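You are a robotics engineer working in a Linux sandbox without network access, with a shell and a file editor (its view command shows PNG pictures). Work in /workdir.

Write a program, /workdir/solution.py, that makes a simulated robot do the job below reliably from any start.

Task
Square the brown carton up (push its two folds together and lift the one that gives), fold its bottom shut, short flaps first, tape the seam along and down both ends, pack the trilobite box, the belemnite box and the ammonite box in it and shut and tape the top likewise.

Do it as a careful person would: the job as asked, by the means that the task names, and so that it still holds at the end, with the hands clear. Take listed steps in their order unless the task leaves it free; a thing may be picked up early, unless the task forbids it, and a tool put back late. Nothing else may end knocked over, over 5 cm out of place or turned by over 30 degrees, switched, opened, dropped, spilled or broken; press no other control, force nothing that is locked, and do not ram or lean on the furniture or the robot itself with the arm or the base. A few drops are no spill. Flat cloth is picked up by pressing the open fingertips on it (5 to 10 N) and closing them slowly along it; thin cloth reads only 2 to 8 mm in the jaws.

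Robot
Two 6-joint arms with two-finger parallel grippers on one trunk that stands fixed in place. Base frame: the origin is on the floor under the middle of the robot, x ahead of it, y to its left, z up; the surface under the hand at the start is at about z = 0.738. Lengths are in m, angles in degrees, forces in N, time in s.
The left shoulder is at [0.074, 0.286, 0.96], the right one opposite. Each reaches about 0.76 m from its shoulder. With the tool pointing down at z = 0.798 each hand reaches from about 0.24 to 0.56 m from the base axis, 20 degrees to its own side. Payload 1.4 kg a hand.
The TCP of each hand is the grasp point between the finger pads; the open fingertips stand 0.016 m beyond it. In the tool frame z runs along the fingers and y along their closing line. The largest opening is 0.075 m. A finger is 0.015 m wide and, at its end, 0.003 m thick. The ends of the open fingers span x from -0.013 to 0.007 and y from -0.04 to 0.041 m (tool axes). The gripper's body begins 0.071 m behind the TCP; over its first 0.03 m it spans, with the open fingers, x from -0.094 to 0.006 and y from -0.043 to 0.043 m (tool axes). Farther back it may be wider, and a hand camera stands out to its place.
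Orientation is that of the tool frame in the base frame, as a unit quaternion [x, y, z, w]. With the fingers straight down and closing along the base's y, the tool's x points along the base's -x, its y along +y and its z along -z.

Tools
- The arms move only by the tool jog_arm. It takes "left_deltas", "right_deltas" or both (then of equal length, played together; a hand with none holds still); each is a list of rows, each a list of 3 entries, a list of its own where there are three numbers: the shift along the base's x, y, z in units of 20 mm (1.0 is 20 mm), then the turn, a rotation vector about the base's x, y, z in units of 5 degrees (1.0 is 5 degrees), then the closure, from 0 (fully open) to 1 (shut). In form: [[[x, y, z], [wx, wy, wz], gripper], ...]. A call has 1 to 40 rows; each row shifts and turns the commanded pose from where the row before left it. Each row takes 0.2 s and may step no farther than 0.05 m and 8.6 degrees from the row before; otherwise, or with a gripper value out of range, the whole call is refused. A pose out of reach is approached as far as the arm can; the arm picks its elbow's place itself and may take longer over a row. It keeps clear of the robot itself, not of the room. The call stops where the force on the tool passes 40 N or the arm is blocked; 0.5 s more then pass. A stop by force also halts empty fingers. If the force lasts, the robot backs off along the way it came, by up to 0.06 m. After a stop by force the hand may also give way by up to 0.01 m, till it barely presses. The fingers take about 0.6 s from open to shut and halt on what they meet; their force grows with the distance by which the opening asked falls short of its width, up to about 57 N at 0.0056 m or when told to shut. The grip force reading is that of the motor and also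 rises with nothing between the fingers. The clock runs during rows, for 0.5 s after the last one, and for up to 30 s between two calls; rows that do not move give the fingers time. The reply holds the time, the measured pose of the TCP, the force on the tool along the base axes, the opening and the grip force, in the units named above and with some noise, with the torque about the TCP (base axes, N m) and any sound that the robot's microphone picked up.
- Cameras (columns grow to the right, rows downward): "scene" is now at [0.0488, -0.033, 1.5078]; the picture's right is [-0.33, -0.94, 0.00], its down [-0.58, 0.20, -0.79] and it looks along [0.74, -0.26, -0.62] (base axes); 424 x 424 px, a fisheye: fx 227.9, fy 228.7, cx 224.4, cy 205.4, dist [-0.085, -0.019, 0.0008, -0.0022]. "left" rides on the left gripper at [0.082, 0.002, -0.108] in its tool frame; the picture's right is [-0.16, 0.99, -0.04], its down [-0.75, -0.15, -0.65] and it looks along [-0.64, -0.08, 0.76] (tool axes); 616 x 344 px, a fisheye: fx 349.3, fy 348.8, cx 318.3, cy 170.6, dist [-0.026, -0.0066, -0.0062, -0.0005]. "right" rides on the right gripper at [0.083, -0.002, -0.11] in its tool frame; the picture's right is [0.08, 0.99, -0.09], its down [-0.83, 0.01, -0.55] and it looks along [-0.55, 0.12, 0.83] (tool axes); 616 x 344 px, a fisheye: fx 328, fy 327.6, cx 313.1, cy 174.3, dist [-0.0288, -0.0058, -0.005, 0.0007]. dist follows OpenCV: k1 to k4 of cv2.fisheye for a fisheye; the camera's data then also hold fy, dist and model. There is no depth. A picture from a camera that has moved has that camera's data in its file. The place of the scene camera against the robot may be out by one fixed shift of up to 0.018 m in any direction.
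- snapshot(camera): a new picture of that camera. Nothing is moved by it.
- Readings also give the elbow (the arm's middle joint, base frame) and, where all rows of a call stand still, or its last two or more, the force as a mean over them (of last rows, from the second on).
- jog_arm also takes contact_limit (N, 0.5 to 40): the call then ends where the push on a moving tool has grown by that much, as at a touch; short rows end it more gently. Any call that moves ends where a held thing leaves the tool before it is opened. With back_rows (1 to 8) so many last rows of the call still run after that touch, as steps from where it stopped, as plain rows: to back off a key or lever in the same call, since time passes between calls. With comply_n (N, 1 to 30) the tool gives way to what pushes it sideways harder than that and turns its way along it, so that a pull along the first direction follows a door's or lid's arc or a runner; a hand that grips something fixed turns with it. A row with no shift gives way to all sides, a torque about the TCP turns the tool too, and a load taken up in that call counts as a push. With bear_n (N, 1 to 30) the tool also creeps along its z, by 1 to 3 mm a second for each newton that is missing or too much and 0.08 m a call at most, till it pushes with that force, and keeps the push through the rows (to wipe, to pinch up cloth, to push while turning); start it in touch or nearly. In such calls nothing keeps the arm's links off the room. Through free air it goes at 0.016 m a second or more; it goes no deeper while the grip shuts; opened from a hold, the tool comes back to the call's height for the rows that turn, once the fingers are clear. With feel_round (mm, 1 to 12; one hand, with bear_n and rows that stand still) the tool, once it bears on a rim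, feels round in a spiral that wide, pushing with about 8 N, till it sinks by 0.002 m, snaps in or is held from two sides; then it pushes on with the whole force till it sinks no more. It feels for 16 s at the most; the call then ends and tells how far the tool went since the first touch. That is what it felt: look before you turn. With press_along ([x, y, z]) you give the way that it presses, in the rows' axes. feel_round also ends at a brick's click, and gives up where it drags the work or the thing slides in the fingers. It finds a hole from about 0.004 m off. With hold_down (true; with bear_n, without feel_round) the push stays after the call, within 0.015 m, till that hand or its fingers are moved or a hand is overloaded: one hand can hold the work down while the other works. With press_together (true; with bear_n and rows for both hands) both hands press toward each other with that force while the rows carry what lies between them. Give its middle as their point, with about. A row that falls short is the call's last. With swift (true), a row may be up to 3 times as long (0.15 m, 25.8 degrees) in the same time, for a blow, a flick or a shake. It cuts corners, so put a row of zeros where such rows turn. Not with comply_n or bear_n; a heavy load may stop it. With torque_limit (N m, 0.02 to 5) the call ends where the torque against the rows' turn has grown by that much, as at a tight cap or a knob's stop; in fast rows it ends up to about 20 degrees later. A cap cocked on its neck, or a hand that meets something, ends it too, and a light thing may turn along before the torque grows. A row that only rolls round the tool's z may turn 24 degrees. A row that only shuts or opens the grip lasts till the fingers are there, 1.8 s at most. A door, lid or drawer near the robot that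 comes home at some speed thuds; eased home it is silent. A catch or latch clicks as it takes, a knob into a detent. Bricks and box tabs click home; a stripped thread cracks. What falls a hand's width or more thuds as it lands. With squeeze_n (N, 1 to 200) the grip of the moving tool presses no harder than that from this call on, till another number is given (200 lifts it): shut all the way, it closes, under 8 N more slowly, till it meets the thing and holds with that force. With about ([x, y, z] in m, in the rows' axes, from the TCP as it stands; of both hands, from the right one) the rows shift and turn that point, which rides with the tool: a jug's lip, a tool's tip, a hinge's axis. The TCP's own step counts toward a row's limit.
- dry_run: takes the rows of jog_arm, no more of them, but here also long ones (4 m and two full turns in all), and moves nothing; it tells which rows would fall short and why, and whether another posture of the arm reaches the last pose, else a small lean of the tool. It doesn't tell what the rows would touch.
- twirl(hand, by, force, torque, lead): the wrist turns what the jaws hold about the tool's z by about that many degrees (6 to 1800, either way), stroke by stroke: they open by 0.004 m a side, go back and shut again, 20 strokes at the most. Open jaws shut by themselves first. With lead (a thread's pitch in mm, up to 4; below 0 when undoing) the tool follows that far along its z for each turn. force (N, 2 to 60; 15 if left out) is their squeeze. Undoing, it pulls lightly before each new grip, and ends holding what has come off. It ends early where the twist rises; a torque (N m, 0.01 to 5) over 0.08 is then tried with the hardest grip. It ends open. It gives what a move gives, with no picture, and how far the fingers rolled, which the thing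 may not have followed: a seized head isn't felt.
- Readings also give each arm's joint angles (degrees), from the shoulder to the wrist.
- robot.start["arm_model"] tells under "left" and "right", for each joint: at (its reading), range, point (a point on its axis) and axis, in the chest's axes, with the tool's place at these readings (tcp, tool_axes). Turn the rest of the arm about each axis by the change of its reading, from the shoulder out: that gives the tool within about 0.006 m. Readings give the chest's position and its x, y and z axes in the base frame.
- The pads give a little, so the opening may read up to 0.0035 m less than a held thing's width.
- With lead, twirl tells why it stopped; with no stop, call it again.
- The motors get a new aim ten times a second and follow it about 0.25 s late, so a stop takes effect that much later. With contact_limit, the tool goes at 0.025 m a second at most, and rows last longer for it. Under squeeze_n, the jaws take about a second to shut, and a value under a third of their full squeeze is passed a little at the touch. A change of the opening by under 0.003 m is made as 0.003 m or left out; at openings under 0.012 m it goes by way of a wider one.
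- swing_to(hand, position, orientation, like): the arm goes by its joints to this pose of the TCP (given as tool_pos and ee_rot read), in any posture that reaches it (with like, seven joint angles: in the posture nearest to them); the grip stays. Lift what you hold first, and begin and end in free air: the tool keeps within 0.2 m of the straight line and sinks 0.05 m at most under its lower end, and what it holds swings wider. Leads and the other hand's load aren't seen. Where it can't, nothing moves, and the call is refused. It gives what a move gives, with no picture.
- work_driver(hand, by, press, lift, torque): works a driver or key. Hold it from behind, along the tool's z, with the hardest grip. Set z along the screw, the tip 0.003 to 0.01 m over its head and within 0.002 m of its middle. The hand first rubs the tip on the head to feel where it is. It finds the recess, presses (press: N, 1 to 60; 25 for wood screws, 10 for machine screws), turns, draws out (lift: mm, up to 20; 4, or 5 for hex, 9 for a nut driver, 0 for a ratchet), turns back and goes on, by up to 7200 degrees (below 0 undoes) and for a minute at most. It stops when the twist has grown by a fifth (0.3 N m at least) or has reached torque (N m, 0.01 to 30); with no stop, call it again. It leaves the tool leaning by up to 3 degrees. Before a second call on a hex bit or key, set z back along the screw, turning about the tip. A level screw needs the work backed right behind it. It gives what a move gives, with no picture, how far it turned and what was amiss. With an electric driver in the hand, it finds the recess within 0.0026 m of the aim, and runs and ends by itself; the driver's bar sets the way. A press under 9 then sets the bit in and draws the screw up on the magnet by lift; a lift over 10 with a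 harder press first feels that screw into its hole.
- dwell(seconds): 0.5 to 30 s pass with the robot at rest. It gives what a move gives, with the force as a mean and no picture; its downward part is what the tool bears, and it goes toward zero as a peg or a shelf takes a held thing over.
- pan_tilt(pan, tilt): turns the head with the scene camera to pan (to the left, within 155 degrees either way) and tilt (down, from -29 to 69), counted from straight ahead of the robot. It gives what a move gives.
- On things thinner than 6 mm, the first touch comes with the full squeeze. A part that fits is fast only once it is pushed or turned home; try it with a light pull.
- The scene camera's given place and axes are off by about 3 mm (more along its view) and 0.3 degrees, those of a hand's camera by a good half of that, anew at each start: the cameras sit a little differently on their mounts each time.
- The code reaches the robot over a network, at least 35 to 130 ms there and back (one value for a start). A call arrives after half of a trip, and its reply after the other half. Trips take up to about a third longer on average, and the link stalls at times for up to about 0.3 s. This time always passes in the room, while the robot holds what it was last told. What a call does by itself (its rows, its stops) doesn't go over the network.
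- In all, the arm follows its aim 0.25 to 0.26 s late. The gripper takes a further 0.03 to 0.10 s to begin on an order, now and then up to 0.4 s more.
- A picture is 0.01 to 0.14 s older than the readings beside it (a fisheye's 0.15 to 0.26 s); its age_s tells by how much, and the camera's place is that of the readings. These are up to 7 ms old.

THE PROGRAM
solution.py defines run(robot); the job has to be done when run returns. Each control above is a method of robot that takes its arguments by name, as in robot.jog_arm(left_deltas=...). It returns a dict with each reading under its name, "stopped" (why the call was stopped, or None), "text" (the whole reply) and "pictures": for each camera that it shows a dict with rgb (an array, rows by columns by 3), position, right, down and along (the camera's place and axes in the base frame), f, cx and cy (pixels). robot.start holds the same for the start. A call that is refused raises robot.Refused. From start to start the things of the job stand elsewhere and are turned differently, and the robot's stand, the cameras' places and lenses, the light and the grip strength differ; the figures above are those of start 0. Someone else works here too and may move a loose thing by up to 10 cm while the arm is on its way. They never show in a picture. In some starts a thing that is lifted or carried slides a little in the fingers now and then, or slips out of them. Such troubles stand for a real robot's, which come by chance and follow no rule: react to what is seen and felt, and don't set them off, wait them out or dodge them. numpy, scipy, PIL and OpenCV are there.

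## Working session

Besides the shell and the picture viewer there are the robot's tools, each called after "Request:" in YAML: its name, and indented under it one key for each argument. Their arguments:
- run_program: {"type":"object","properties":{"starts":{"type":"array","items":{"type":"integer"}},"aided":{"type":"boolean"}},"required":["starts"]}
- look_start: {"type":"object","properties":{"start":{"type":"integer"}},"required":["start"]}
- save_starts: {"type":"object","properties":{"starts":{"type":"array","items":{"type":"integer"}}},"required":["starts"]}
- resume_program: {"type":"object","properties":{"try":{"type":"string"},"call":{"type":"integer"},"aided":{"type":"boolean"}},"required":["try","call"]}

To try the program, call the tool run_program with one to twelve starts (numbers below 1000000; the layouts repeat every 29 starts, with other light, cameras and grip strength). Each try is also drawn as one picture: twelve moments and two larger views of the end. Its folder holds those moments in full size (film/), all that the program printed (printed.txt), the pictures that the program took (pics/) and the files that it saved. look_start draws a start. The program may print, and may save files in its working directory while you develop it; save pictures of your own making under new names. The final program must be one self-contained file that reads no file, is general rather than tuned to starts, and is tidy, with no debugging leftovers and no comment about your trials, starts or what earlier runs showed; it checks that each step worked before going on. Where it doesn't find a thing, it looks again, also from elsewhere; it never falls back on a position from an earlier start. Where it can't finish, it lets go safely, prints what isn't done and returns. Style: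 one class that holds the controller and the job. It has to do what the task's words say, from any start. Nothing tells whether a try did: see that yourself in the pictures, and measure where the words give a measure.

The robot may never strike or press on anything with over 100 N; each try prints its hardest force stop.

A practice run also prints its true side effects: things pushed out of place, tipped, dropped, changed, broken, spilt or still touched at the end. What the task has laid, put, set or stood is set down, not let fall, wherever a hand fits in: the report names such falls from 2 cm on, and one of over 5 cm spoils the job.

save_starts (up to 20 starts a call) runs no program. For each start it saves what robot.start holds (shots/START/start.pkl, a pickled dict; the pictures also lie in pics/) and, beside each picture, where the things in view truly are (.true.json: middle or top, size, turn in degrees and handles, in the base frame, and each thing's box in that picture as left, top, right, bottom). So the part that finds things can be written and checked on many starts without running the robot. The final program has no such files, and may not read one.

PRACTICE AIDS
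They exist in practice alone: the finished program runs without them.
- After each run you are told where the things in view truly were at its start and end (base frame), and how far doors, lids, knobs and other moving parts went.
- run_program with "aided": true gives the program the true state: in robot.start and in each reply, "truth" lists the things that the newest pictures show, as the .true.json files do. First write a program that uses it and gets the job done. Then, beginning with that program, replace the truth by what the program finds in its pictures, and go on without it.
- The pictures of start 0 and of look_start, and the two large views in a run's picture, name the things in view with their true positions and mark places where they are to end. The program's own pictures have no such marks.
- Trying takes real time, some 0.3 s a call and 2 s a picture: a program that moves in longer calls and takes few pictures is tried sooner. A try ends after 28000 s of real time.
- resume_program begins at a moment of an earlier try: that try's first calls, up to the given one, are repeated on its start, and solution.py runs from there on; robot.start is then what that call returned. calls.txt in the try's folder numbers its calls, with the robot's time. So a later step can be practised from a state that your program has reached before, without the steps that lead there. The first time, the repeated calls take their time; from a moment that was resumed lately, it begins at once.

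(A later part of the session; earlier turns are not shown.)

```bash
cd /workdir; ls runs | grep ^127; cat dev/sum; cat dev/lr; cat dev/gl; wc -l src/*
```

```text
127_start500036
127_start500037
127_start500038
127_start500039
127_start500040
127_start500041
127_start500042
127_start500043
127_start500044
127_start500045
127_start500046
127_start500047
#!/usr/bin/env python3
"""sum [n | run numbers] : a few lines for each of the last n runs"""
import sys,glob,re,collections,numpy as np
R=sorted(glob.glob('/workdir/runs/*_start*')); a=sys.argv[1:] or ['1']
R=R[-int(a[0]):] if len(a[0])<3 else [r for r in R if r.split('/')[-1][:3] in a]
for D in R:
    try: L=open(D+'/log.txt').read().splitlines()
    except OSError: print(D[14:],open(D+'/printed.txt').read()[-300:]); continue
    step='';out=[];E=[];marks=[];n=0;near={};c=collections.Counter();t=0
    for l in L:
        m=re.match(r'(\d+) t(\d+) (\S+)',l)
        if m: n,t,w=int(m[1]),m[2],m[3]
        if l.startswith('=='): step=l.split()[1]; marks.append(l.split()[-1])
        m=re.search(r'seen.*moved (\d+).*q(\S+) ?(err\[(-?\d+),(-?\d+)\](\S+))?',l)
        if m:
            if m[3] and (m[6]!='nan' or int(step)>2): E.append((int(m[4]),int(m[5])))
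            if float(m[2])<.6 or int(m[1])>25 and step!='7' or step!='7' and m[3] and (m[6]!='nan' or int(step)>2) and np.hypot(*E[-1])>13: out.append(f'{n}:seen mv{m[1]} q{m[2]} {m[3] or ""}')
        if 'STOP' in l: out.append(f'{n}:{w} '+l[l.index('STOP'):][:70])
        if 'out of reach' in l and w!='jaws<let_go': out.append(f'{n}:{w} reach')
        if 'thud' in l: out.append(f'{n}:thud')
        if l.startswith('TROUBLE'): out.append(l[-260:])
        if l.startswith('!') and l.split()[2:3]==['False']: c[step+l.split()[1]+'F']+=1
        if l.startswith('! lay_strip'): c['strips']+=1
        if l.startswith('! plan_box'): c['picks']+=1
        if l.startswith('! plan_stand'): c['stands']+=1
        if l.startswith('! plan_short'): c['shorts']+=1
        if l.startswith('! plan_long'): c['longs']+=1
        if 'travel<flank' in l: c['flanks']+=1
        if l.startswith('  note [') and 'is_taped' in w:
            v=eval(l[7:]); out+=['tape%d/%.2f'%(len(v),sorted(v+[9,9])[1])]*(len(v)<14 or sorted(v)[1]<.33)
        for k,v in re.findall(r"'(\w:[^']*)': (-\d+)",l):
            if int(v)<-8 and 'pick_up' not in w and not('put_down' in w and 'board' in k): near[w.split('<')[-1][:7]+k[:5]]=v
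    norm=dict(**{'7is_openF':1},strips=4,stands=2,shorts=4,longs=4)
    print(D[14:],f'L{int(D.split("start")[1])%29} t{t}','['+' '.join(marks[2:])+']','err',np.median(E,0) if E else '',*[f'{k}={v}' for k,v in c.items() if norm.get(k)!=v],*[k+v for k,v in near.items()])
    if out: print('    '+'; '.join(out if len(out)<14 else out[:11]+['...']+out[-2:]))
#!/bin/bash
# lr RUN from to : log lines of these calls
awk -v a=$2 -v b=$3 '/^[0-9]+ t/{n=$1} n>=a&&n<=b' $(ls -d /workdir/runs/*$1* | tail -n 1)/log.txt | sed -E "s/ w0//g; s/sweep<//; s/<(fold_flaps|lay_strip|shove|pack|square_up)//; s/ (ftf|btf|ltf|rtf)=-?[0-4]\b//g; s/ +/ /g; ${Q:-s/ q\[[^]]*\]//g}" | grep -vE "^ # [0-9]* (scene|left|right) *$|${4:-settle}" | cut -c1-${W:-180}
#!/bin/bash
# gun log of a run
grep -E '^==|TROUBLE|note found|note hub|^! plan_(drag|lay)|STOP|MARGIN|lea=|(reach_gun<|jaws<|drag_gun<|put_down<).*gun=' /workdir/runs/$1*/log.txt | sed -E 's/ q\[[^]]*\]//; s/NEAR ..r:gun.: -[0-9]+.//; s/([0-9]\.[0-9]{2})[0-9]+/\1/g; s/_gun//g; s/  +/ /g; s/\b0\././g; s/ t[0-9]+ / /; s/ r \[[^]]*\]//; s/note //; s/(plan_laying \(\[[^]]*\]) \[[^]]*\] \[[^]]*\]/\1/; s/; the commanded.*//' | grep -v "put_down<lay\|pick_up e.* w5[345] \|jaws<drag.* w[67][0-9] \|let_go\|turn_over\|hub.* \.9\|pick_up e.* w2[123] \|put_down<put\|^== recovered" | cut -c1-120
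   157 src/a_head.py
   152 src/b_shapes.py
   202 src/c_sight.py
    51 src/d_ways.py
   267 src/m_motion.py
   325 src/n_look.py
   381 src/o_carton.py
   513 src/p_tape.py
   231 src/q_pack.py
  2279 total
```

```bash
cd /workdir; cat src/n_look.py
```

```text
    # ------------------------------------------------------------------ sight

    def look(self, camera="scene"):
        if camera in SIDE:
            self.call("dwell", seconds=0.6)
        return self.prepare(camera, self.call("snapshot", camera=camera)["pictures"][camera])

    def prepare(self, camera, picture):
        """A view from where the camera truly is, in which the arms are marked."""
        view = dict(view_of(picture), camera=camera)
        if camera == "scene":
            view["mount"] = view["position"]
        else:
            p, axes = np.array(self.reading[camera + "_tool_pos"]), from_quaternion(self.reading[camera + "_ee_rot"])
            view["mount"], view["joints"] = ((view["position"] - p) @ axes, axes.T @ view["axes"]), self.joints(camera)
        self.set_camera(view)
        clear = 1 - silhouette(view, [(STAND[0] + y * Y, STAND[1], STAND[2] * [1, 0.1, 1])
                                      for y in np.arange(-0.42, 0.43, 0.07) if camera == "scene"])
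        for hand in SIDE:
            centres, radii = self.balls(hand, *self.pose(hand), self.width(hand))
            limbs = np.linspace(centres[-1], [centres[-5], shoulder(hand) - 0.06 * Z], 12).reshape(-1, 3)
            centres, radii = np.vstack([centres, limbs]), np.r_[radii, [0.038] * 24] + (0.005 if hand == camera else 0.012)
            ahead = (centres - view["position"]) @ view["axes"]
            for pixel, radius, q in zip(project(view, centres), radii, ahead):
                if q[2] > radius:
                    cv2.circle(clear, (int(pixel[0]), int(pixel[1])),
                               int(view["focus"][0] * radius / np.linalg.norm(q)) + 1, 0, -1)
        view["clear"] = clear * (cv2.blur(view["rgb"].max(-1), (5, 5)) > 14)
        classify(view, self.table, self.brown, self.green)
        return view

    def set_camera(self, view):
        if view["camera"] == "scene":
            view["position"] = view["mount"] + self.sight
        else:
            p, axes = self.true_pose(view["camera"], view["joints"])
            view["position"], view["axes"] = p + axes @ (view["mount"][0] + self.bracket[view["camera"]]), axes @ view["mount"][1]
        return view

    def places(self, step=0.02, turns=range(0, 360, 15), near=None, reach=0.13):
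        """Places to search: all over the table, or near one."""
        low, high = ([0.2, -0.85], [0.72, 0.42]) if near is None else (near[:2] - reach, near[:2] + reach)
        return grid(np.arange(low[0], high[0], step), np.arange(low[1], high[1], step), [self.table], turns)

    def table_top(self, view):
        """A map of how far the felt reaches, also under the things."""
        felt = sample(view["felt"] * view["clear"], project(view, MAP + self.table * Z)) > 0.5
        felt = cv2.medianBlur(felt.astype(np.uint8), 13)
        return cv2.fillConvexPoly(felt, cv2.convexHull(cv2.findNonZero(felt)), 1)

    def on_table(self, view, places):
        return places[on_map(cv2.erode(self.table_top(view), np.ones((13, 13))), places) > 0.5]

    def cover(self, view, *names):
        """The part of a view that these things cover."""
        return silhouette(view, [box for name in names for box in self.obstacles.get(name, [])])

    def spot_flat(self, view):
        """The place of the flat carton's middle, and how well it matches."""
        places = self.on_table(view, self.places(0.02, range(-60, 120, 8)))
        place, score = home_in(view, [(view["card"], grid(np.linspace(-0.1, 0.1, 4), np.linspace(-0.155, 0.155, 5), [0.01])),
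                                      (view["card"], border(0.104, 0.158, 0.01)), (view["felt"], border(0.134, 0.188))], places)
        return trace(view, place, 0.024), score

    def spot_gun(self, view):
        """The place under the middle of the lying gun, and how well it matches."""
        thing, lift = np.max([view["card"], view["red"], view["glare"], (1 - view["felt"]) / 2], 0), GUN_HEIGHT * Z
        handle = HANDLE + lift + grid(np.linspace(-0.052, 0.045, 6), [0], [0.008])
        around = np.vstack([handle[:5] + 0.034 * Y, handle[:5] - 0.034 * Y,
                            handle[:1] - 0.03 * X, ring(ROLL + lift, 0.09)[[2, 3, 7, 8]]])
        place, score = home_in(view, [(spread(view["red"], 3), handle), (thing, ring(ROLL + lift, 0.046)), (1 - thing, around)],
                               self.on_table(view, self.places(0.015, range(-180, 180, 10))))
        fitted = fit(view, (2 * thing - 1) * view["clear"], lambda p: gun_shape(p, 1), place, [0.004, 0.004, 0, 2])[0]
        return (fitted if np.linalg.norm(fitted[:2] - place[:2]) < 0.025 else place), score

    def spot_stray_gun(self, view):
        """Guesses of score, place and rest for a gun that is where bare felt was seen before; none if it isn't to be seen."""
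        others = self.cover(view, "carton", *self.boxes)
        free = self.bare * view["clear"] * (1 - spread(others, 9))
        thing = np.max([view["card"], view["red"], view["glare"], ramp(view["tint"][..., 0], 0.2, 0.6) * (1 - view["felt"])], 0)
        weights = np.minimum(2 * thing - 1, free) * view["clear"]
        middle = ground(view, cv2.minMaxLoc(cv2.GaussianBlur((view["card"] + thing) * free, (0, 0), 8))[3], self.table + 0.04)
        guesses = []
        for face, (turn, _) in RESTS.items():
            for way in range(0, 360, 45):
                place, score = fit(view, weights, lambda p: gun_shape(p, face, GUN + PLATE),
                                   np.r_[(middle - rot("z", way) @ turn @ ROLL)[:2], self.table, way], [0.016, 0.016, 0, 16])
                guesses.append((score, place, face))
        guesses.sort(key=lambda guess: -guess[0])
        score, place, face = guesses[0]
        filled = cv2.mean(weights / 2 + view["card"] * free / 3, silhouette(view, gun_shape(place, face)))[0]
        self.note("gun", place, score / 2 + filled, face)
        guesses = [(score - 0.2 * sum(face == rest and apart(place - seen) < 0.03 for seen, rest in self.doubted), place, face)
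                   for score, place, face in guesses[:20]]
        return self.weigh_guns(view, guesses, free) if score / 2 + filled > 0.52 else []

    def weigh_guns(self, view, guesses, free=1):
        """These guesses, the best first, with scores that also count how well the gun's red parts fit a view."""
        weights, weighed = np.minimum(2 * view["red"] + view["glare"] * (1 - view["red"]) - 1, free) * view["clear"], []
        for score, place, face in guesses:
            ray = view["position"] - place[:3]
            shows_hub = ray @ frame(place)[1] @ RESTS[face][0] @ Z > 0
            shape = partial(gun_shape, face=face, parts=RED_PARTS if shows_hub else RED_PARTS[:1])
            best = fit(view, weights, shape, place, [0.001, 0.001, 0, 0.5])[0]
            area = weights[silhouette(view, shape(best)) > 0].sum() * (ray @ ray) / view["focus"][0] ** 2
            weighed.append((score + 50 * area - 5 * apart(best - place), place, face))
        return sorted(weighed, key=lambda guess: -guess[0])

    def spot_hub(self, view):
        """The gun on its proper face in a view from close by, by its red handle and its red hub."""
        handle, hub = HANDLE + grid(np.linspace(-0.02, 0.055, 5), [0], [GUN_HEIGHT + 0.014]), ROLL + (GUN_HEIGHT + 0.026) * Z
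        red = np.maximum(view["red"], view["glare"])
        place, score = home_in(view, [(red, handle), (red, ring(hub, 0.027)), (1 - view["red"], ring(hub, 0.047)),
                                      (1 - red, np.vstack([handle[:4] + 0.022 * Y, handle[:4] - 0.022 * Y, ring(hub, 0.066)]))],
                               self.places(0.008, self.gun[3] + np.arange(-25, 26, 5), self.gun, 0.05))
        return fit(view, (red + view["red"] / 2 - 0.75) * view["clear"],
                   lambda p: gun_shape(p, 1, RED_PARTS), place, [0.002, 0.002, 0, 1])[0], score

    def spot_leaflet(self, view):
        across, felt = np.linspace(-0.195, 0.195, 9), view["felt"]
        others = spread(self.cover(view, "carton", "gun", "board"), 3)
        return home_in(dict(view, clear=view["clear"] * (1 - others)),
                       [(1 - felt, grid([0.005], across, [0.008])), (1 - felt, grid([0.03], across, [0.09])),
                        (felt, grid([-0.009], across, [0])), (felt, grid([-0.02, 0, 0.02], [-0.235, 0.235], [0]))],
                       grid(np.arange(0.44, 0.86, 0.007), np.arange(-0.55, 0.2, 0.025), [self.table], range(-36, 37, 4)))

    def spot_board(self, view):
        lids = np.array(list(self.boxes.values()))[:, :2]
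        start = np.r_[lids.mean(0), self.table, heading(np.linalg.svd(lids - lids.mean(0))[2][1])]
        others = self.cover(view, "carton", *self.boxes)
        return home_in(dict(view, clear=view["clear"] * (1 - others)),
                       [(1 - view["felt"], border(0.055, 0.133, 0.01)), (view["felt"], border(0.074, 0.152))],
                       self.places(0.006, start[3] + np.arange(-15, 16, 3), start, 0.02))[0]

    def spot_clutter(self, view):
        """Boxes around what else lies there with felt all round it."""
        known = spread(self.cover(view, "carton", "gun", "leaflet", "board", *self.boxes), 11)
        other = sample((1 - view["felt"]) * view["clear"] * (1 - known), project(view, MAP + (self.table + 0.02) * Z)) > 0.6
        other = cv2.morphologyEx(cv2.medianBlur(other * self.table_top(view), 5), cv2.MORPH_OPEN, np.ones((9, 9)))
        boxes = []
        for contour in cv2.findContours(other.T.copy(), cv2.RETR_EXTERNAL, cv2.CHAIN_APPROX_NONE)[0]:
            middle, size, turn = cv2.minAreaRect(contour)
            place, half = np.r_[MAP[0, 0, :2] + np.array(middle) * CELL, self.table + 0.02, turn], np.array(size) * CELL / 2
            if sample(view["felt"], project(view, at(place, border(*half + 0.015)))).mean() > 0.7 and half.max() < 0.2:
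                boxes += placed(place, [(TCP, np.eye(3), np.r_[half, 0.02])])
        return boxes

    def spot_boxes(self, view, centre, reach, step):
        """The places of the lids at this height, by the boxes' names."""
        found, best = {}, {name: 0.45 * np.linalg.norm(colour) for name, colour in SPECIMENS.items()}
        for place, tint in labels(view, centre, reach, step):
            likeness = {name: tint @ unit(colour) for name, colour in SPECIMENS.items()}
            name = max(likeness, key=likeness.get)
            if likeness[name] > max(best[name], 0.7 * np.linalg.norm(tint)):
                found[name], best[name] = place, likeness[name]
        return found

    def spot_fallen_box(self, view, name, places):
        """The place of a box on whichever face, by its colour, or None; it is higher if the box stands on its end."""
        colour = paint(view["tint"], name)
        size = int(0.035 * view["focus"][0] / np.linalg.norm(places.mean(0)[:3] - view["position"]))
        colour = cv2.morphologyEx(cv2.morphologyEx(colour, cv2.MORPH_OPEN, np.ones((3, 3))),
                                  cv2.MORPH_CLOSE, np.ones((size | 1,) * 2))
        places = places[self.room(places, np.array([0.02 * Z]), name, "board")[0] > 0.005]
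        start = search(view, [(colour, ring(0.025 * Z, 0.02)), (colour, ring(0.025 * Z, 0.008))], places)[0]
        start[2] += BOARD_HEIGHT * (box_distance(start[:3] + 0.005 * Z, self.obstacles["board"][0]) < 0)
        weights, guesses = (2 * colour - 1) * view["clear"], []
        for half, turn in product(BOX_RESTS, (0, 60, 120)):
            shape, top = [(half * Z, np.eye(3), half)], 2 * half[2] if half[2] > half[0] else BOX_HEIGHT
            place = fit(view, weights, lambda p: placed(p, shape), start + [0, 0, 0, turn], [0.008, 0.008, 0, 16])[0]
            guesses.append((weights[silhouette(view, placed(place, shape)) > 0], place + [0, 0, top, 0]))
        covered, place = max(guesses, key=lambda guess: guess[0].sum())
        self.note("fallen", place, covered.mean())
        return place if covered.sum() > 0.3 * covered.size else None

    def vantages(self, hand, target, count):
        """Poses, as unlike as may be, from which a hand's camera overlooks a target."""
        for steep, near in ((0.72, 0.32), (0.64, 0.35), (0.56, 0.38), (0.48, 0.44), (0.4, 0.55)):
            stances = np.vstack([STANCES[STANCES @ GAZE @ Z < -steep]] * 2)
            poses = target - stances @ CAMERA - stances @ GAZE * np.repeat([near, near + 0.09], len(stances) // 2)[:, None]
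            q = inverse(hand, poses, stances)
            able = np.nonzero((joint_margin(q) > 10) & (np.abs(q[:, [0, 5]]).max(1) < 65))[0]
            if len(able) > 40:
                break
        ease = self.ease(hand, poses[able] - 0.03 * Z, stances[able], TCP, (), opening=OPENING, other=self.aim[MATE[hand]])
        able = able[ease > ease.max() - 0.1]
        unlike = np.linalg.norm((q[able, None] - q[able]) * [1, 1, 1, 1, 1, 0.3], axis=-1)
        picks = [unlike.sum(1).argmax()]
        while len(picks) < count:
            picks.append(unlike[picks].min(0).argmax())
        return [(poses[i], stances[i]) for i in sorted(able[picks], key=lambda i: q[i, 4])]

    def calibrate(self, views, place):
        """Find the errors of both arms and of the scene camera from their views of the flat carton; False if too few show it."""
        spreads = np.r_[0.02, 0.02, 0.01, 3, [0.008] * 3, ([0.8, 0.7, 0.7, 4, 1.2, 2] + [0.002] * 3 + [0.0013] * 3) * 2]

        def misfit(guess):
            values, misfits = guess * spreads, [guess]
            self.carton, self.sight = place + values[:4], values[4:7]
            for hand, own in zip(SIDE, values[7:].reshape(2, 12)):
                home = shoulder(hand) + 0.25 * X
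                self.offset[hand], self.shift[hand], self.bracket[hand] = own[:6], TCP, own[9:]
                self.shift[hand] = own[6:9] + home - self.true_pose(hand, inverse(hand, home, DOWN))[0]
            for view, position, axes, firmness in fixes:
                self.set_camera(view)
                off = at(self.carton - [0, 0, 0, place[3]], position - place[:3]) - view["position"]
                misfits.append(firmness @ np.r_[off * 1000, turn_of(rot("z", values[3]) @ axes @ view["axes"].T)])
            return np.concatenate(misfits)

        guess = np.zeros(len(spreads))
        for reach in (0.064, 0.024):
            fixes = [(view, resect(self.set_camera(view), place, trace(view, place + (guess * spreads)[:4], reach)))
                     for view in views]
            fixes = [(view, *fix) for view, fix in fixes if fix]
            guess = least_squares(misfit, guess, loss="soft_l1", f_scale=2.5, max_nfev=8, ftol=1e-3).x
        fair = np.abs(misfit(guess)[len(guess):]).reshape(-1, 6).max(1) < 6
        cameras = [fix[0]["camera"] for fix, fits in zip(fixes, fair) if fits]
        self.table, self.aim = self.carton[2], {hand: (*self.pose(hand), TCP, TIP) for hand in SIDE}
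        return "scene" in cameras and min(map(cameras.count, SIDE)) > 2

    def take_stock(self, view):
        """Note where the things and the free felt are; False if something isn't seen."""
        place, score = self.spot_flat(view)
        gun, gun_score = self.spot_gun(view)
        boxes = self.spot_boxes(view, np.array([0.45, 0.0, self.table + BOARD_HEIGHT + BOX_HEIGHT]), 0.45, 0.0015)
        if score < 0 or gun_score < 0.4 or len(boxes) < len(SPECIMENS):
            return False
        red, self.light, blue = np.median(sample(view["tint"], project(view, at(place, border(0.08, 0.12)))), 0)
        self.brown, self.green = red - blue, view["green"]
        classify(view, self.table, self.brown, self.green)
        self.set_carton(place)
        self.set_gun(gun, 1)
        for name, lid in boxes.items():
            self.set_box(name, lid)
        self.obstacles.update(table=placed([0, 0, self.table, 0], TABLE), board=placed(self.spot_board(view), BOARD))
        self.obstacles["leaflet"] = placed(self.spot_leaflet(view)[0], LEAFLET)
        self.obstacles["clutter"] = self.spot_clutter(view)
        movable = spread(silhouette(view, self.obstacles["carton"] + self.obstacles["gun"]
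                                    + placed(gun, [([0.11, -0.03, 0.03], np.eye(3), [0.045, 0.03, 0.03])])), 7)
        self.backdrop = spread((view["card"] > 0.3) * (1 - movable), 7)
        pixels = np.indices(movable.shape)[::-1].transpose(1, 2, 0)
        fixed = ((view["felt"] < 0.2) * view["clear"] * (1 - movable)
                 + (on_map(self.table_top(view), ground(view, pixels, self.table)) < 1))
        self.bare = 1 - spread(cv2.medianBlur((fixed > 0).astype(np.uint8), 3), 3)
        felt = sample(np.maximum(view["felt"] * view["clear"], movable), project(view, MAP + self.table * Z)) > 0.2
        felt = cv2.medianBlur(felt.astype(np.uint8), 5)
        self.felt = (cv2.distanceTransform(felt, cv2.DIST_L2, 5) - cv2.distanceTransform(1 - felt, cv2.DIST_L2, 5)) * CELL
        return True

    def survey(self):
        """Find the things, and tie both arms and the scene camera to the flat carton."""
        for more, (pan, tilt) in enumerate(((-20, 58), (-10, 62), (-30, 54), (-15, 50))):
            self.rest(*SIDE, out=80 + 4 * more)
            self.call("pan_tilt", pan=pan, tilt=tilt)
            views = [self.look()]
            if not self.take_stock(views[0]):
                continue
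            place = self.carton
            for hand in SIDE:
                for pose in self.vantages(hand, place[:3], 4 + more):
                    self.travel({hand: pose}, TCP)
                    views.append(self.look(hand))
                self.rest(hand)
            if any(self.calibrate(views, place - [0, 0, 0, turn]) for turn in (0, 180)):
                place = self.carton
                if self.take_stock(views[0]):
                    return self.set_carton(place)
        raise Trouble("the carton, the boxes and the tape gun were not all found")

    def set_carton(self, place, **changes):
        self.carton, self.form = np.array(place, float), self.form._replace(**changes)
        self.obstacles["carton"] = placed(self.carton, carton_shape(self.form))

    def set_gun(self, place, face):
        self.gun, self.face, self.obstacles["gun"] = place, face, gun_shape(place, face)

    def set_box(self, name, place):
        self.boxes[name], self.obstacles[name] = place, placed(place, BOX)

    def match(self, view, place, form):
        """The place and form, near these, in which the carton fits the card in a scene view, and how well."""
        others = spread(self.cover(view, "gun", "board", *self.boxes), 5)
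        weights = np.minimum(2 * view["card"] - 1, 1 - self.backdrop) * view["clear"] * (1 - others)
        found = np.r_[place, form.skew]
        for _ in range(4):
            before = found
            found, quality = fit(view, weights, lambda p: placed(p, carton_shape(form._replace(skew=p[4]))), before,
                                 [0.008, 0.008, 0, 4, 8 * shears(form)])
            if apart(found - before) < 0.01:
                break
        return found[:4], form._replace(skew=found[4]), quality

    def track(self, view=None, **changes):
        """Look where the carton is, with these changes to its form; return how far that is from where it was thought to be."""
        before, view = self.carton, view or self.look()
        self.set_carton(before, **changes)
        place, form, quality = self.match(view, before, self.form)
        for turn in (-30, 30, -60, 60) if apart(place - before) > 0.025 and quality < 0.88 else ():
            other = self.match(view, np.r_[place[:3], before[3] + turn], self.form)
            if other[2] > quality + 0.06:
                place, form, quality = other
        if quality > 0.45:
            self.set_carton(place, skew=form.skew)
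        return apart(self.carton - before)

    def is_open(self, view):
        """Whether one looks into the standing carton, which is darker deep inside than card that faces up."""
        mouth = at(self.carton, grid([-0.05, -0.04, -0.03], np.linspace(-0.07, 0.07, 9), [self.form.rim + FLAP]))
        return np.median(sample(view["tint"], project(view, mouth))) < self.light - 0.42

    def stripe(self, view, line):
        """How much the carton differs in tint from the card on either side, at those points of a line that are in view."""
        pixels = project(view, at(self.carton, line + grid([-0.006, 0.006, -0.048, -0.04, 0.04, 0.048], [0], [0])[:, None]))
        middle, *sides = sample(cv2.blur(view["tint"], (3, 3)), pixels).reshape(3, 2, -1, 3).mean(1)
        seen = sample(view["clear"], pixels).reshape(3, 2, -1).min(1) > 0.5
        return np.where(seen[1:], np.linalg.norm(middle - sides, axis=-1), np.inf).min(0)[seen[0] & seen[1:].any(0)]

    def room(self, places, outline, *skip):
        """How far an outline at these places stays from the other things, and how far within the felt."""
        points = at_all(places, outline)
        boxes = [box for name, own in self.obstacles.items() if name not in ("table", *skip) for box in own]
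        outer, inner = (np.array([box_distance(points, (centre, axes, half * [1, 1, k])) for centre, axes, half in boxes])
                        for k in (1, 20))
        return np.where(outer < 0, inner, outer).min((0, 2)), on_map(self.felt + 1, points).min(1) - 1
```

```bash
cd /workdir; cat src/o_carton.py
```

```text
    # ------------------------------------------------------------------ the carton between two fingertips

    def grasp(self):
        return HUGS[self.form.rim if self.form.posture == "standing" else self.form.posture]

    def outline(self):
        x, y, _ = np.abs([centre + (CORNERS * half) @ axes.T for centre, axes, half in carton_shape(self.form)]).max((0, 1))
        return np.vstack([border(x, y, 0.008, 7), CORNERS[1::2] * [x, y, 0.008]])

    def contact(self, hand, place, half, gap=0.0):
        """Where a fingertip is at this gap from the card, of which a wide one leads upward, and the way it presses."""
        way = -Z if self.form.posture == "flat" and half < 0.15 else SIDE[hand] * frame(place)[1][:, 1]
        return at(place, -SIDE[hand] * half * Y) - min(gap, 0.027) * way + lack(0.027, gap) * Z, way

    def hug(self, half, *stops, trims=None, step=0.02, turn=6.0):
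        """Lead both fingertips through stops: the place between them, the hands' axes, their gap to the card, their force."""
        paths = {hand: [] for hand in SIDE}
        for place, axes, gap, force in stops:
            for hand, path in paths.items():
                p, way = self.contact(hand, place, half, gap)
                path.append((p + (trims[hand] * Z if trims else 0), axes[hand], force * way))
        return self.sweep(paths, step=step, turn=turn)

    def flank(self, half, place, axes, gap=0.04):
        """Bring the shut fingertips near the card and look; return by how much the carton's place differs."""
        before, self.closure = self.carton, {hand: 1.0 for hand in SIDE}
        contacts = {hand: self.contact(hand, place, half, gap) for hand in SIDE}
        self.travel({hand: (p + 0.025 * (1 + way[2]) * Z, axes[hand]) for hand, (p, way) in contacts.items()})
        self.track()
        return self.carton - before

    def feel_table(self):
        """Touch the felt with both fingertips, to learn their heights."""
        stops = {}
        for hand in SIDE:
            p, axes = self.aimed(hand, TIP)
            low = np.r_[p[:2], self.table + np.abs(axes[2, :2]) @ [0.006, 0.003]]
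            stops[hand] = [(low + 0.006 * Z, axes), (low - 0.002 * Z, axes, -3 * Z)]
        self.sweep(stops, step=0.006)
        for hand in SIDE:
            self.shift[hand] = self.shift[hand] - np.clip(self.miss(hand)[2] - 0.001, -0.008, 0.008) * Z
        self.sweep({hand: own[:1] for hand, own in stops.items()})

    def course(self, goal):
        """Places that lead the carton to a goal, round the other things."""
        way = goal - self.carton
        t = np.linspace(0, 1, int(max(abs(way[3]) / 10, np.linalg.norm(way[:2]) / 0.025)) + 2)[:, None]
        courses = [self.carton + way * np.minimum(t * [k, k, 1, j], 1)
                   - np.minimum(2 - np.abs(4 * t - 2), 1) * [back, aside, 0, 0]
                   for back, aside in ((0, 0), (0.025, 0), (0, 0.025), (0.025, 0.025), (0.045, 0))
                   for k, j in ((1, 1), (2.5, 1), (1, 2.5))]
        return least(courses,
                     [lack(self.room(own, self.outline(), "carton")[0], 0.02).sum() + i / 3000 for i, own in enumerate(courses)])

    def plan_shove(self, goal):
        """The squeeze that takes the carton nearest to a goal: its ease, half its width, its places and the hands' axes."""
        places, shape, (*size, height, _) = self.course(goal), carton_shape(self.form), self.grasp()
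        gains = np.linspace(0, 1 + abs(goal[3] - self.carton[3]) / 90, len(places))
        best = -np.inf, -1, None, None
        for quarter in range(4):
            first, half = wrap(self.carton[3] + 90 * quarter), size[1 - quarter % 2]
            own = places + [0, 0, height, first - self.carton[3]]
            own = own[np.cumprod(np.abs(own[:, 3] - 5) < 68) > 0]
            if len(own) < 2 or quarter % 2 and (self.form.posture == "lying" or shears(self.form)):
                continue
            axes, eases = {}, {}
            for hand, side in SIDE.items():
                twist = own[:, 3:] + SQUEEZES[:, 0] - SQUEEZES[:, 4] * (own[:, 3:] - first)
                axes[hand], eases[hand] = squeeze_axes(side, twist, *SQUEEZES[:, 1:4].T), np.ones(twist.shape)
                if self.form.posture == "flat":
                    eases[hand][axes[hand][..., 2, 2] > -0.77] = -1
                for i, place in enumerate(own):
                    alive = eases[hand][i] > -0.1
                    eases[hand][i:, alive] = np.minimum(eases[hand][i, alive], self.ease(
                        hand, self.contact(hand, place, half, 0.003)[0], axes[hand][i, alive], carton=placed(places[i], shape)))
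            both = np.min([ease.max(1) for ease in eases.values()], 0)
            scores = gains[:len(own)] + 0.5 * both - 6 * lack(both, 0.2)
            last = scores[1:].argmax() + 1
            if scores[last] > best[0]:
                picks = {hand: np.argmax(np.minimum(eases[hand][last], 0.6) - np.abs(SQUEEZES[:, 1]) / 400
                                         + (axes[hand][0] * self.aim[hand][1]).sum((1, 2)) / 20) for hand in SIDE}
                best = scores[last], both[last], half, [(own[i], {hand: axes[hand][i, picks[hand]] for hand in SIDE})
                                                        for i in range(last + 1)]
        return best[1:]

    def is_crowded(self, half, place, axes):
        """Whether the arms come too near each other in a squeeze."""
        left, right = ((self.contact(hand, place, half)[0] - axes[hand] @ TIP, axes[hand]) for hand in SIDE)
        return self.gaps("right", *right, other=left)["arm"] < 0.055

    def draw_in(self):
        """With one fingertip, bring the carton nearer to where both hands reach it."""
        (*size, height, force), flat, options = self.grasp(), self.form.posture == "flat", []
        for quarter, way in enumerate(rot("z", self.carton[3] + 90 * np.arange(4)) @ X):
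            p = at(self.carton, height * Z) - (not flat) * (size[quarter % 2] + 0.02) * way
            gain = way @ unit([0.3, -0.1, self.table] - self.carton[:3])
            for hand in SIDE if gain > 0.3 and size[quarter % 2] else ():
                axes, ease = self.stance(hand, [p], rot("z", heading(p - shoulder(hand))) @ rot("y", -10) @ DOWN)
                if ease > -0.1:
                    options.append((gain + ease, hand, p, axes, way))
        if not options:
            raise Trouble("the carton is out of reach")
        _, hand, p, axes, way = max(options, key=lambda option: option[0])
        self.closure[hand] = 1.0
        self.rest(MATE[hand])
        self.travel({hand: (p + 0.03 * Z, axes)})
        self.move(hand, *[(p + by * way, axes, -force * flat * Z) for by in (0, 0.055)],
                  (p + 0.045 * way + 0.04 * Z, axes), step=0.01)
        self.set_carton(self.carton + np.r_[0.04 * way, 0])
        self.rest(hand)
        self.track()

    def plan_lead(self, goal):
        """How well a hand on a long flap takes the open carton toward a goal; which hand, through which poses, and where to."""
        ways, places, options = grid(np.arange(-0.06, 0.07, 0.03), range(-45, 46, 15), (90, -90)), self.course(goal), []
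        holds = rot("x", ways[:, 1]) @ rot("z", ways[:, 2]) @ DOWN
        for hand, face in product(SIDE, ("near", "far")):
            edge = flap_point(self.form.rim, self.form.skew, face, 0, FLAP - 0.008, CARD / 2) + ways[:, :1] * Y
            poses = [(at(place, edge), frame(place)[1] @ holds) for place in places]
            ease = np.minimum.accumulate([self.ease(hand, p + np.array([[0 * Z], [0.04 * Z]]), axes, TCP, opening=0.04,
                                                    carton=placed(place, carton_shape(self.form)[:2])).min(0)
                                          for place, (p, axes) in zip(places, poses)])[1:]
            score = np.linspace(0, 1, len(places))[1:, None] + ease / 2 - 8 * lack(ease, 0.15) - np.abs(ways) @ [2, 0.002, 0]
            last, way = np.unravel_index(score.argmax(), score.shape)
            options.append((score.max(), hand, [(p[way], axes[way]) for p, axes in poses[:last + 2]], places[last + 1]))
        return max(options, key=lambda option: option[0])

    def lead(self, goal):
        """Lead the open carton, which a squeeze may fold up again, by a long flap; False if no hand can do so."""
        score, hand, poses, end = self.plan_lead(goal)
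        if score < 0:
            return False
        self.rest(MATE[hand])
        self.closure[hand] = 0.3
        self.travel({hand: (poses[0][0] + 0.045 * Z, poses[0][1])}, TCP)
        if self.track() < 0.015:
            self.move(hand, poses[0], point=TCP, step=0.015)
            self.jaws(hand, 0, squeeze_n=30)
            if self.width(hand) > 0.0015 and self.move(hand, *poses, point=TCP, step=0.012, turn=4):
                self.set_carton(end)
            self.jaws(hand, 0.03)
            self.nudge(hand, 0.05 * Z, step=0.015)
            self.rest(hand)
            self.track()
        return True

    def shove(self, goal, within=0.02):
        """Move and turn the carton on the table until it is at a place."""
        for _ in range(12):
            if apart(goal - self.carton) < within:
                return
            if self.form.posture == "standing" and shears(self.form) and max(self.form.flaps) < 45 and self.lead(goal):
                continue
            for target in (goal, self.carton - [0.03, 0, 0, 0], np.r_[(self.carton + IDEAL)[:2] / 2, self.carton[2:]]):
                ease, half, stops = self.plan_shove(target)
                if ease > -0.1:
                    break
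            else:
                self.draw_in()
                continue
            while len(stops) > 2 and self.is_crowded(half, *stops[-1]):
                stops.pop()
            end = self.carton + stops[-1][0] - stops[0][0]
            error = self.flank(half, *stops[0])
            if apart(error) < 0.03:
                stops = [(place + error * share, axes) for (place, axes), share in zip(stops, np.linspace(1, 0, len(stops)))]
                force = self.grasp()[3]
                self.hug(half, (*stops[0], 0.012, 0), (*stops[0], 0, 0), (*stops[0], 0, force), step=0.01)
                self.hug(half, *[(*stop, 0, force) for stop in stops + stops[-1:] * 2],
                         *[(*stops[-1], gap, 0) for gap in (0, 0.02, 0.06)])
                self.set_carton(end)
                self.track()
        raise Trouble("the carton can't be brought into place")

    def choose_spot(self, thing=TCP, distance=0.0):
        """The standing carton's place: near the ideal, with room to turn it and swing it over, and so far from a thing."""
        places = self.places(0.01, [IDEAL[3]])
        outline = np.vstack([ring(0.01 * Z, 0.125, 24), ring(0.01 * Z, 0.05), ring(0.12 * Z, 0.17, 16)]) * [0.8, 1, 1]
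        things, felt = self.room(places, outline, "carton", "gun")
        stretch, away = (np.linalg.norm(places[:, :2] - point[:2], axis=1) for point in (shoulder("left"), thing))
        return least(places, (places - IDEAL)[:, :2] ** 2 @ [32, 12] + 3 * lack(things, 0.05) + 8 * lack(things, 0.025)
                     + 6 * lack(felt, 0.01) + 9 * lack(0.675, stretch) + 5 * lack(away, distance))

    def flat_place(self, *skip):
        """The place near its spot where the flat carton has room, and the left hand gets at its left fold."""
        places = self.places(0.01, range(-25, 11, 5), self.spot, 0.2)
        things, felt = self.room(places, np.vstack([self.outline(), grid([-0.03, 0.03], [-0.22, 0.2], [0.008])]), "carton", *skip)
        cost = (np.linalg.norm(places[:, :2] - at(self.spot, 0.01, -0.04, 0)[:2], axis=1) + np.abs(places[:, 3] + 15) / 400
                + 5 * lack(things, 0.025) + 4 * lack(felt, -0.03))
        places, cost = places[np.argsort(cost)[:900]], np.sort(cost)[:900]
        tips = at_all(places, np.array([[0, 0.14, 0.014], [0, 0.18, 0.006]]))
        ease = np.max([self.ease("left", tips, squeeze_axes(-1, places[:, 3:], pitch, lean), carton=[]).min(1)
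                       for pitch in (-12, 0, 12) for lean in (28, 37)], 0)
        return least(places, cost + lack(ease, 0.3))

    def square_up(self):
        """Push the flat carton's folds together, lift the right one and bend it past square, so that it stays square."""
        goal = None
        for height in (0.0092, 0.0085, 0.01, 0.0075, 0.011, 0.006, 0.0125):
            if self.form.posture != "flat":
                self.set_carton(np.r_[at(self.carton, 0, -SHORT / 2, 0), self.carton[3]], posture="flat")
                self.track()
            goal = self.flat_place() if goal is None else goal
            self.shove(goal, 0.018)
            if self.prise(height):
                self.overbend()
                if abs(self.form.skew) < 45:
                    return
        raise Trouble("the carton doesn't open")

    def prise(self, height):
        """Open the flat carton half way, with a fingertip at this height on its right fold; False if it stays flat."""
        place, half = self.carton, (LONG + SHORT) / 2
        axes = {hand: self.stance(hand, at(place, grid([0], -side * (half + np.array([0.002, 0.011])), [0.006])),
                                  squeeze_axes(side, place[3], 0, 31 - 4 * side), touch=("table", "carton", "board"))[0]
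                for hand, side in SIDE.items()}
        if apart(self.flank(half, place, axes, 0.011)) > 0.006:
            return False
        self.feel_table()
        trims = {"left": -0.006, "right": height - 0.0005}
        for _ in range(4):
            self.hug(half, (place, axes, 0.009, 0), trims=trims, step=0.004)
            self.settle("right", within=0.001, tries=2)
            self.hug(half, (place, axes, 0, 3), trims=trims, step=0.004)
            left, right = (self.pose(hand, TIP)[0][2] - self.table for hand in SIDE)
            shut = self.span()
            held = abs(shut - 2 * half) < 0.01 and left < 0.008 and right < height + 0.0035
            self.note(shut, left, right)
            if not held or abs(right - height) < 0.0016:
                break
            trims["right"] -= 0.6 * np.clip(right - height, -0.005, 0.005)
        if held:
            trims = {"left": -0.004, "right": trims["right"] - 0.008}
            self.set_carton(np.r_[at(place, 0, SHORT / 2, 0), place[3]], posture="lying", skew=-88)
            self.unfold(axes, trims, (6, 12), (10, 14), (12, 21), (15, 19), (20, 13), (27, 10), (35, 8), (42, 7), (50, 6))
            self.note(shut - self.span())
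            if 0.018 < shut - self.span() < 0.05:
                self.unfold(axes, trims, *[(angle, 4) for angle in range(55, 96, 5)])
                return True
            self.unfold(axes, trims, (20, 4), (2, 3))
        self.hug(half, (place + [0, 0, 0.012, 0], axes, 0.01, 0), (place + [0, 0, 0.03, 0], axes, 0.01, 0))
        self.set_carton(place, posture="flat")
        self.track()
        return False

    def span(self):
        return np.linalg.norm(self.pose("left", TIP)[0] - self.pose("right", TIP)[0])

    def unfold(self, axes, trims, *stages):
        """Follow the right fold through these angles, while pushing the folds together with these forces."""
        stops = {hand: [] for hand in SIDE}
        for angle, force in stages:
            left, _, right, _ = at(self.carton, folds(angle))
            stops["left"].append((left + trims["left"] * Z, axes["left"], force * (unit(right - left) * [1, 1, 0] - 0.08 * Z)))
            stops["right"].append((right + trims["right"] * Z, axes["right"], force * unit(left - right)))
        self.sweep(stops)

    def overbend(self):
        """With the right hand alone, bend the opened carton on as far as it goes, and let it spring back."""
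        place, (_, axes), hand = self.carton, frame(self.carton), self.aim["right"][1]

        def stop(angle, along, onward=0.0):
            wall = axes @ rot("x", -angle)
            return (at(place, folds(angle)[2]), axes @ rot("x", -0.6 * np.clip(angle - 95, 0, 35)) @ axes.T @ hand,
                    wall @ [0, along, onward])

        self.move("right", stop(95, 4, 1))
        p, own = self.aimed("left", TIP)
        self.move("left", (p + axes @ [0, 0.012, 0.006], own), (p + axes @ [0, 0.025, 0.07], own))
        self.set_carton(place, skew=0)
        self.rest("left")
        self.move("right", *[stop(angle, 4, 0.6) for angle in range(100, 131, 5)],
                  *[stop(angle, 2.4, 1.4) for angle in (135, 140, 143, 146, 146)])
        self.move("right", stop(146, 3.5, 2.5))
        self.call("dwell", seconds=15)
        self.move("right", *[stop(angle, 1.5, 0.6) for angle in range(140, 85, -6)])
        self.nudge("right", 0.06 * Z, step=0.01)
        self.track()

    def plan_stand(self, place):
        """How easily the carton that lies here is stood up by its top flap; by which hand, through which poses, and where."""
        ways = grid(range(-60, 61, 10), np.arange(-0.06, 0.07, 0.02), (90, -90), (12, 20, 28))
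        holds = rot("z", ways[:, 0]) @ rot("y", -90) @ rot("z", ways[:, 2]) @ DOWN
        arms = folds(90 + self.form.skew)[2:].mean(0) + [0.013 - self.form.rim - FLAP, 0, CARD / 2] + ways[:, 1:2] * Y
        first, options = np.r_[at(place, self.form.rim - WALL / 2, 0, 0), place[3]], []
        *lower, upper = placed(place, carton_shape(self.form))
        for turn in (0, -15, 15, -30, 30):
            goal, poses = self.spot + [0, 0, 0, turn], []
            last = np.r_[at(goal, -SHORT / 2 - CARD, 0, 0), goal[3]]
            for angle, rise in ((0, 0.005), (28, 0.005), (45, 0.02), (60, 0.02),
                                (75, 0.02), (87, 0.016), (87, -0.007), (87, 0.045)):
                edge, axes = frame(first + (last - first) * min(angle / 75, 1))
                poses.append((edge + arms @ (axes @ rot("y", angle)).T + rise * Z,
                              axes @ rot("y", np.maximum(angle, ways[:, 3])) @ holds))
            for hand in SIDE:
                ease = np.min([self.ease(hand, poses[0][0] - back * frame(first)[1][:, 0],
                                         poses[0][1], TCP, opening=opening, carton=sides)
                               for back, opening, sides in ((0, 0.04, lower), (0.045, 0.04, lower), (0, 0.09, [upper]))]
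                              + [self.ease(hand, *pose, TCP, carton=[]) for pose in poses[1:]], 0)
                score = np.minimum(ease, 0.4 + ease / 5) - np.abs(ways) @ [1 / 500, 1.5, 0, 1 / 300] / 2 - abs(turn) / 200
                options.append((score.max(), hand, [(p[score.argmax()], axes[score.argmax()]) for p, axes in poses], goal))
        return max(options, key=lambda option: option[0])

    def lying_place(self, turn):
        """The place with this heading, near its spot, where the lying carton has room."""
        places = self.places(0.01, [turn], self.spot, 0.12)
        things, felt = self.room(places, self.outline(), "carton")
        return least(places, np.linalg.norm((places - self.spot)[:, :2] * [2, 1], axis=1)
                     + 8 * lack(things, 0.02) + 4 * lack(felt, -0.04))

    def stand_up(self):
        """Take the lying carton by its top flap and stand it on its far end."""
        for _ in range(7):
            if self.form.posture == "standing":
                return
            ease, hand, poses, goal = self.plan_stand(self.carton)
            if ease < 0.05:
                self.shove(max(map(self.lying_place, (-30, -15, 20, 35)), key=lambda place: self.plan_stand(place)[0]))
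                _, hand, poses, goal = self.plan_stand(self.carton)
            before, flap, (p, axes) = self.carton, self.obstacles["carton"][3][0], poses[0]
            self.rest(MATE[hand])
            self.closure[hand] = 0.45
            self.travel({hand: (p - 0.045 * frame(before)[1][:, 0], axes)}, TCP)
            if self.track() > 0.02:
                self.nudge(hand, -0.03 * axes[:, 2])
                self.rest(hand)
                self.track()
                continue
            self.move(hand, (p + self.obstacles["carton"][3][0] - flap, axes), point=TCP, step=0.012)
            self.jaws(hand, 0, squeeze_n=12)
            self.move(hand, poses[1], point=TCP, step=0.012, turn=3)
            held = 0.0015 < self.width(hand) and self.move(hand, *poses[2:-1], point=TCP, step=0.009, turn=3, squeeze_n=30)
            self.jaws(hand, 0.03)
            self.nudge(hand, 0.052 * Z if held else -0.03 * frame(before)[1][:, 0], step=0.015)
            self.set_carton(goal, posture="standing", flaps=(0, 0, 0, 0))
            self.rest(hand)
            view = self.look()
            self.track(view)
            if not self.is_open(view):
                self.set_carton(before, posture="lying")
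                self.track(view)
        raise Trouble("the carton can't be stood up")

    def lay_down(self):
        """Tip the upended carton over between two fingertips on its short walls, so that its open end faces the robot."""
        half = LONG / 2 + CARD
        arc = np.array([[-0.025, 0.11, 0], [-0.045, 0.14, 15], [-0.06, 0.157, 40],
                        [-0.025, 0.146, 40], [0.01, 0.13, 40], [0.045, 0.097, 40]])
        options = grid(range(-70, -9, 15), range(-20, 41, 15), (30, 40, 52), (-30, 0, 30))
        for _ in range(5):
            self.shove(self.spot, 0.03)
            places, holds = np.array([np.r_[at(self.carton, x, 0, z), self.carton[3]] for x, z, _ in arc]), {}
            turns = rot("z", self.carton[3]) @ rot("y", arc[:, 2])
            for hand, side in SIDE.items():
                own = rot("y", options[:, 0]) @ squeeze_axes(side, side * options[:, 1], 0, *options[:, 2:].T)
                ease = np.min([self.ease(hand, self.contact(hand, place, half, 0.002)[0], turn @ own,
                                         carton=placed(place, [(TCP, np.eye(3), np.array([0.13, half, 0.11]))]))
                               for place, turn in zip(places, turns)], 0)
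                holds[hand] = least(own, np.abs(options - [-55, 20, 40, 0]).sum(1) / 400 - np.minimum(ease, 0.7))
                self.note(hand, ease.max())
            stances = [{hand: turn @ holds[hand] for hand in SIDE} for turn in turns]
            error = self.flank(half, places[0], stances[0])
            if apart(error) > 0.03:
                continue
            stops = list(zip(places + error, stances))
            self.hug(half, (*stops[0], 0.015, 0), (*stops[0], 0, 0), (*stops[0], 0, 9), step=0.01)
            self.hug(half, *[(*stop, 0, 9) for stop in stops[1:3]], step=0.009, turn=4)
            self.peek()
            self.hug(half, *[(*stop, 0, 9) for stop in stops[3:]], (*stops[-1], 0, 0), (*stops[-1], 0.025, 0), step=0.009)
            self.set_carton(np.r_[at(self.carton, 0.04, 0, 0), self.carton[3]], posture="lying", rim=UPRIGHT)
            self.rest(*SIDE)
            view = self.look()
            self.track(view, posture="standing", flaps=(0, 0, 0, 0))
            if self.is_open(view):
                return
            self.track(view, rim=UPENDED, flaps=(90, 90, 90, 90))
            stripe = self.stripe(view, grid([0], np.linspace(-0.08, 0.08, 9), [UPENDED + CARD]))
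            if (stripe > 0.5 * TAPED).sum() < 5 or not self.is_taped():
                return self.track(view, posture="lying", rim=UPRIGHT)
        raise Trouble("the carton can't be tipped over")
```

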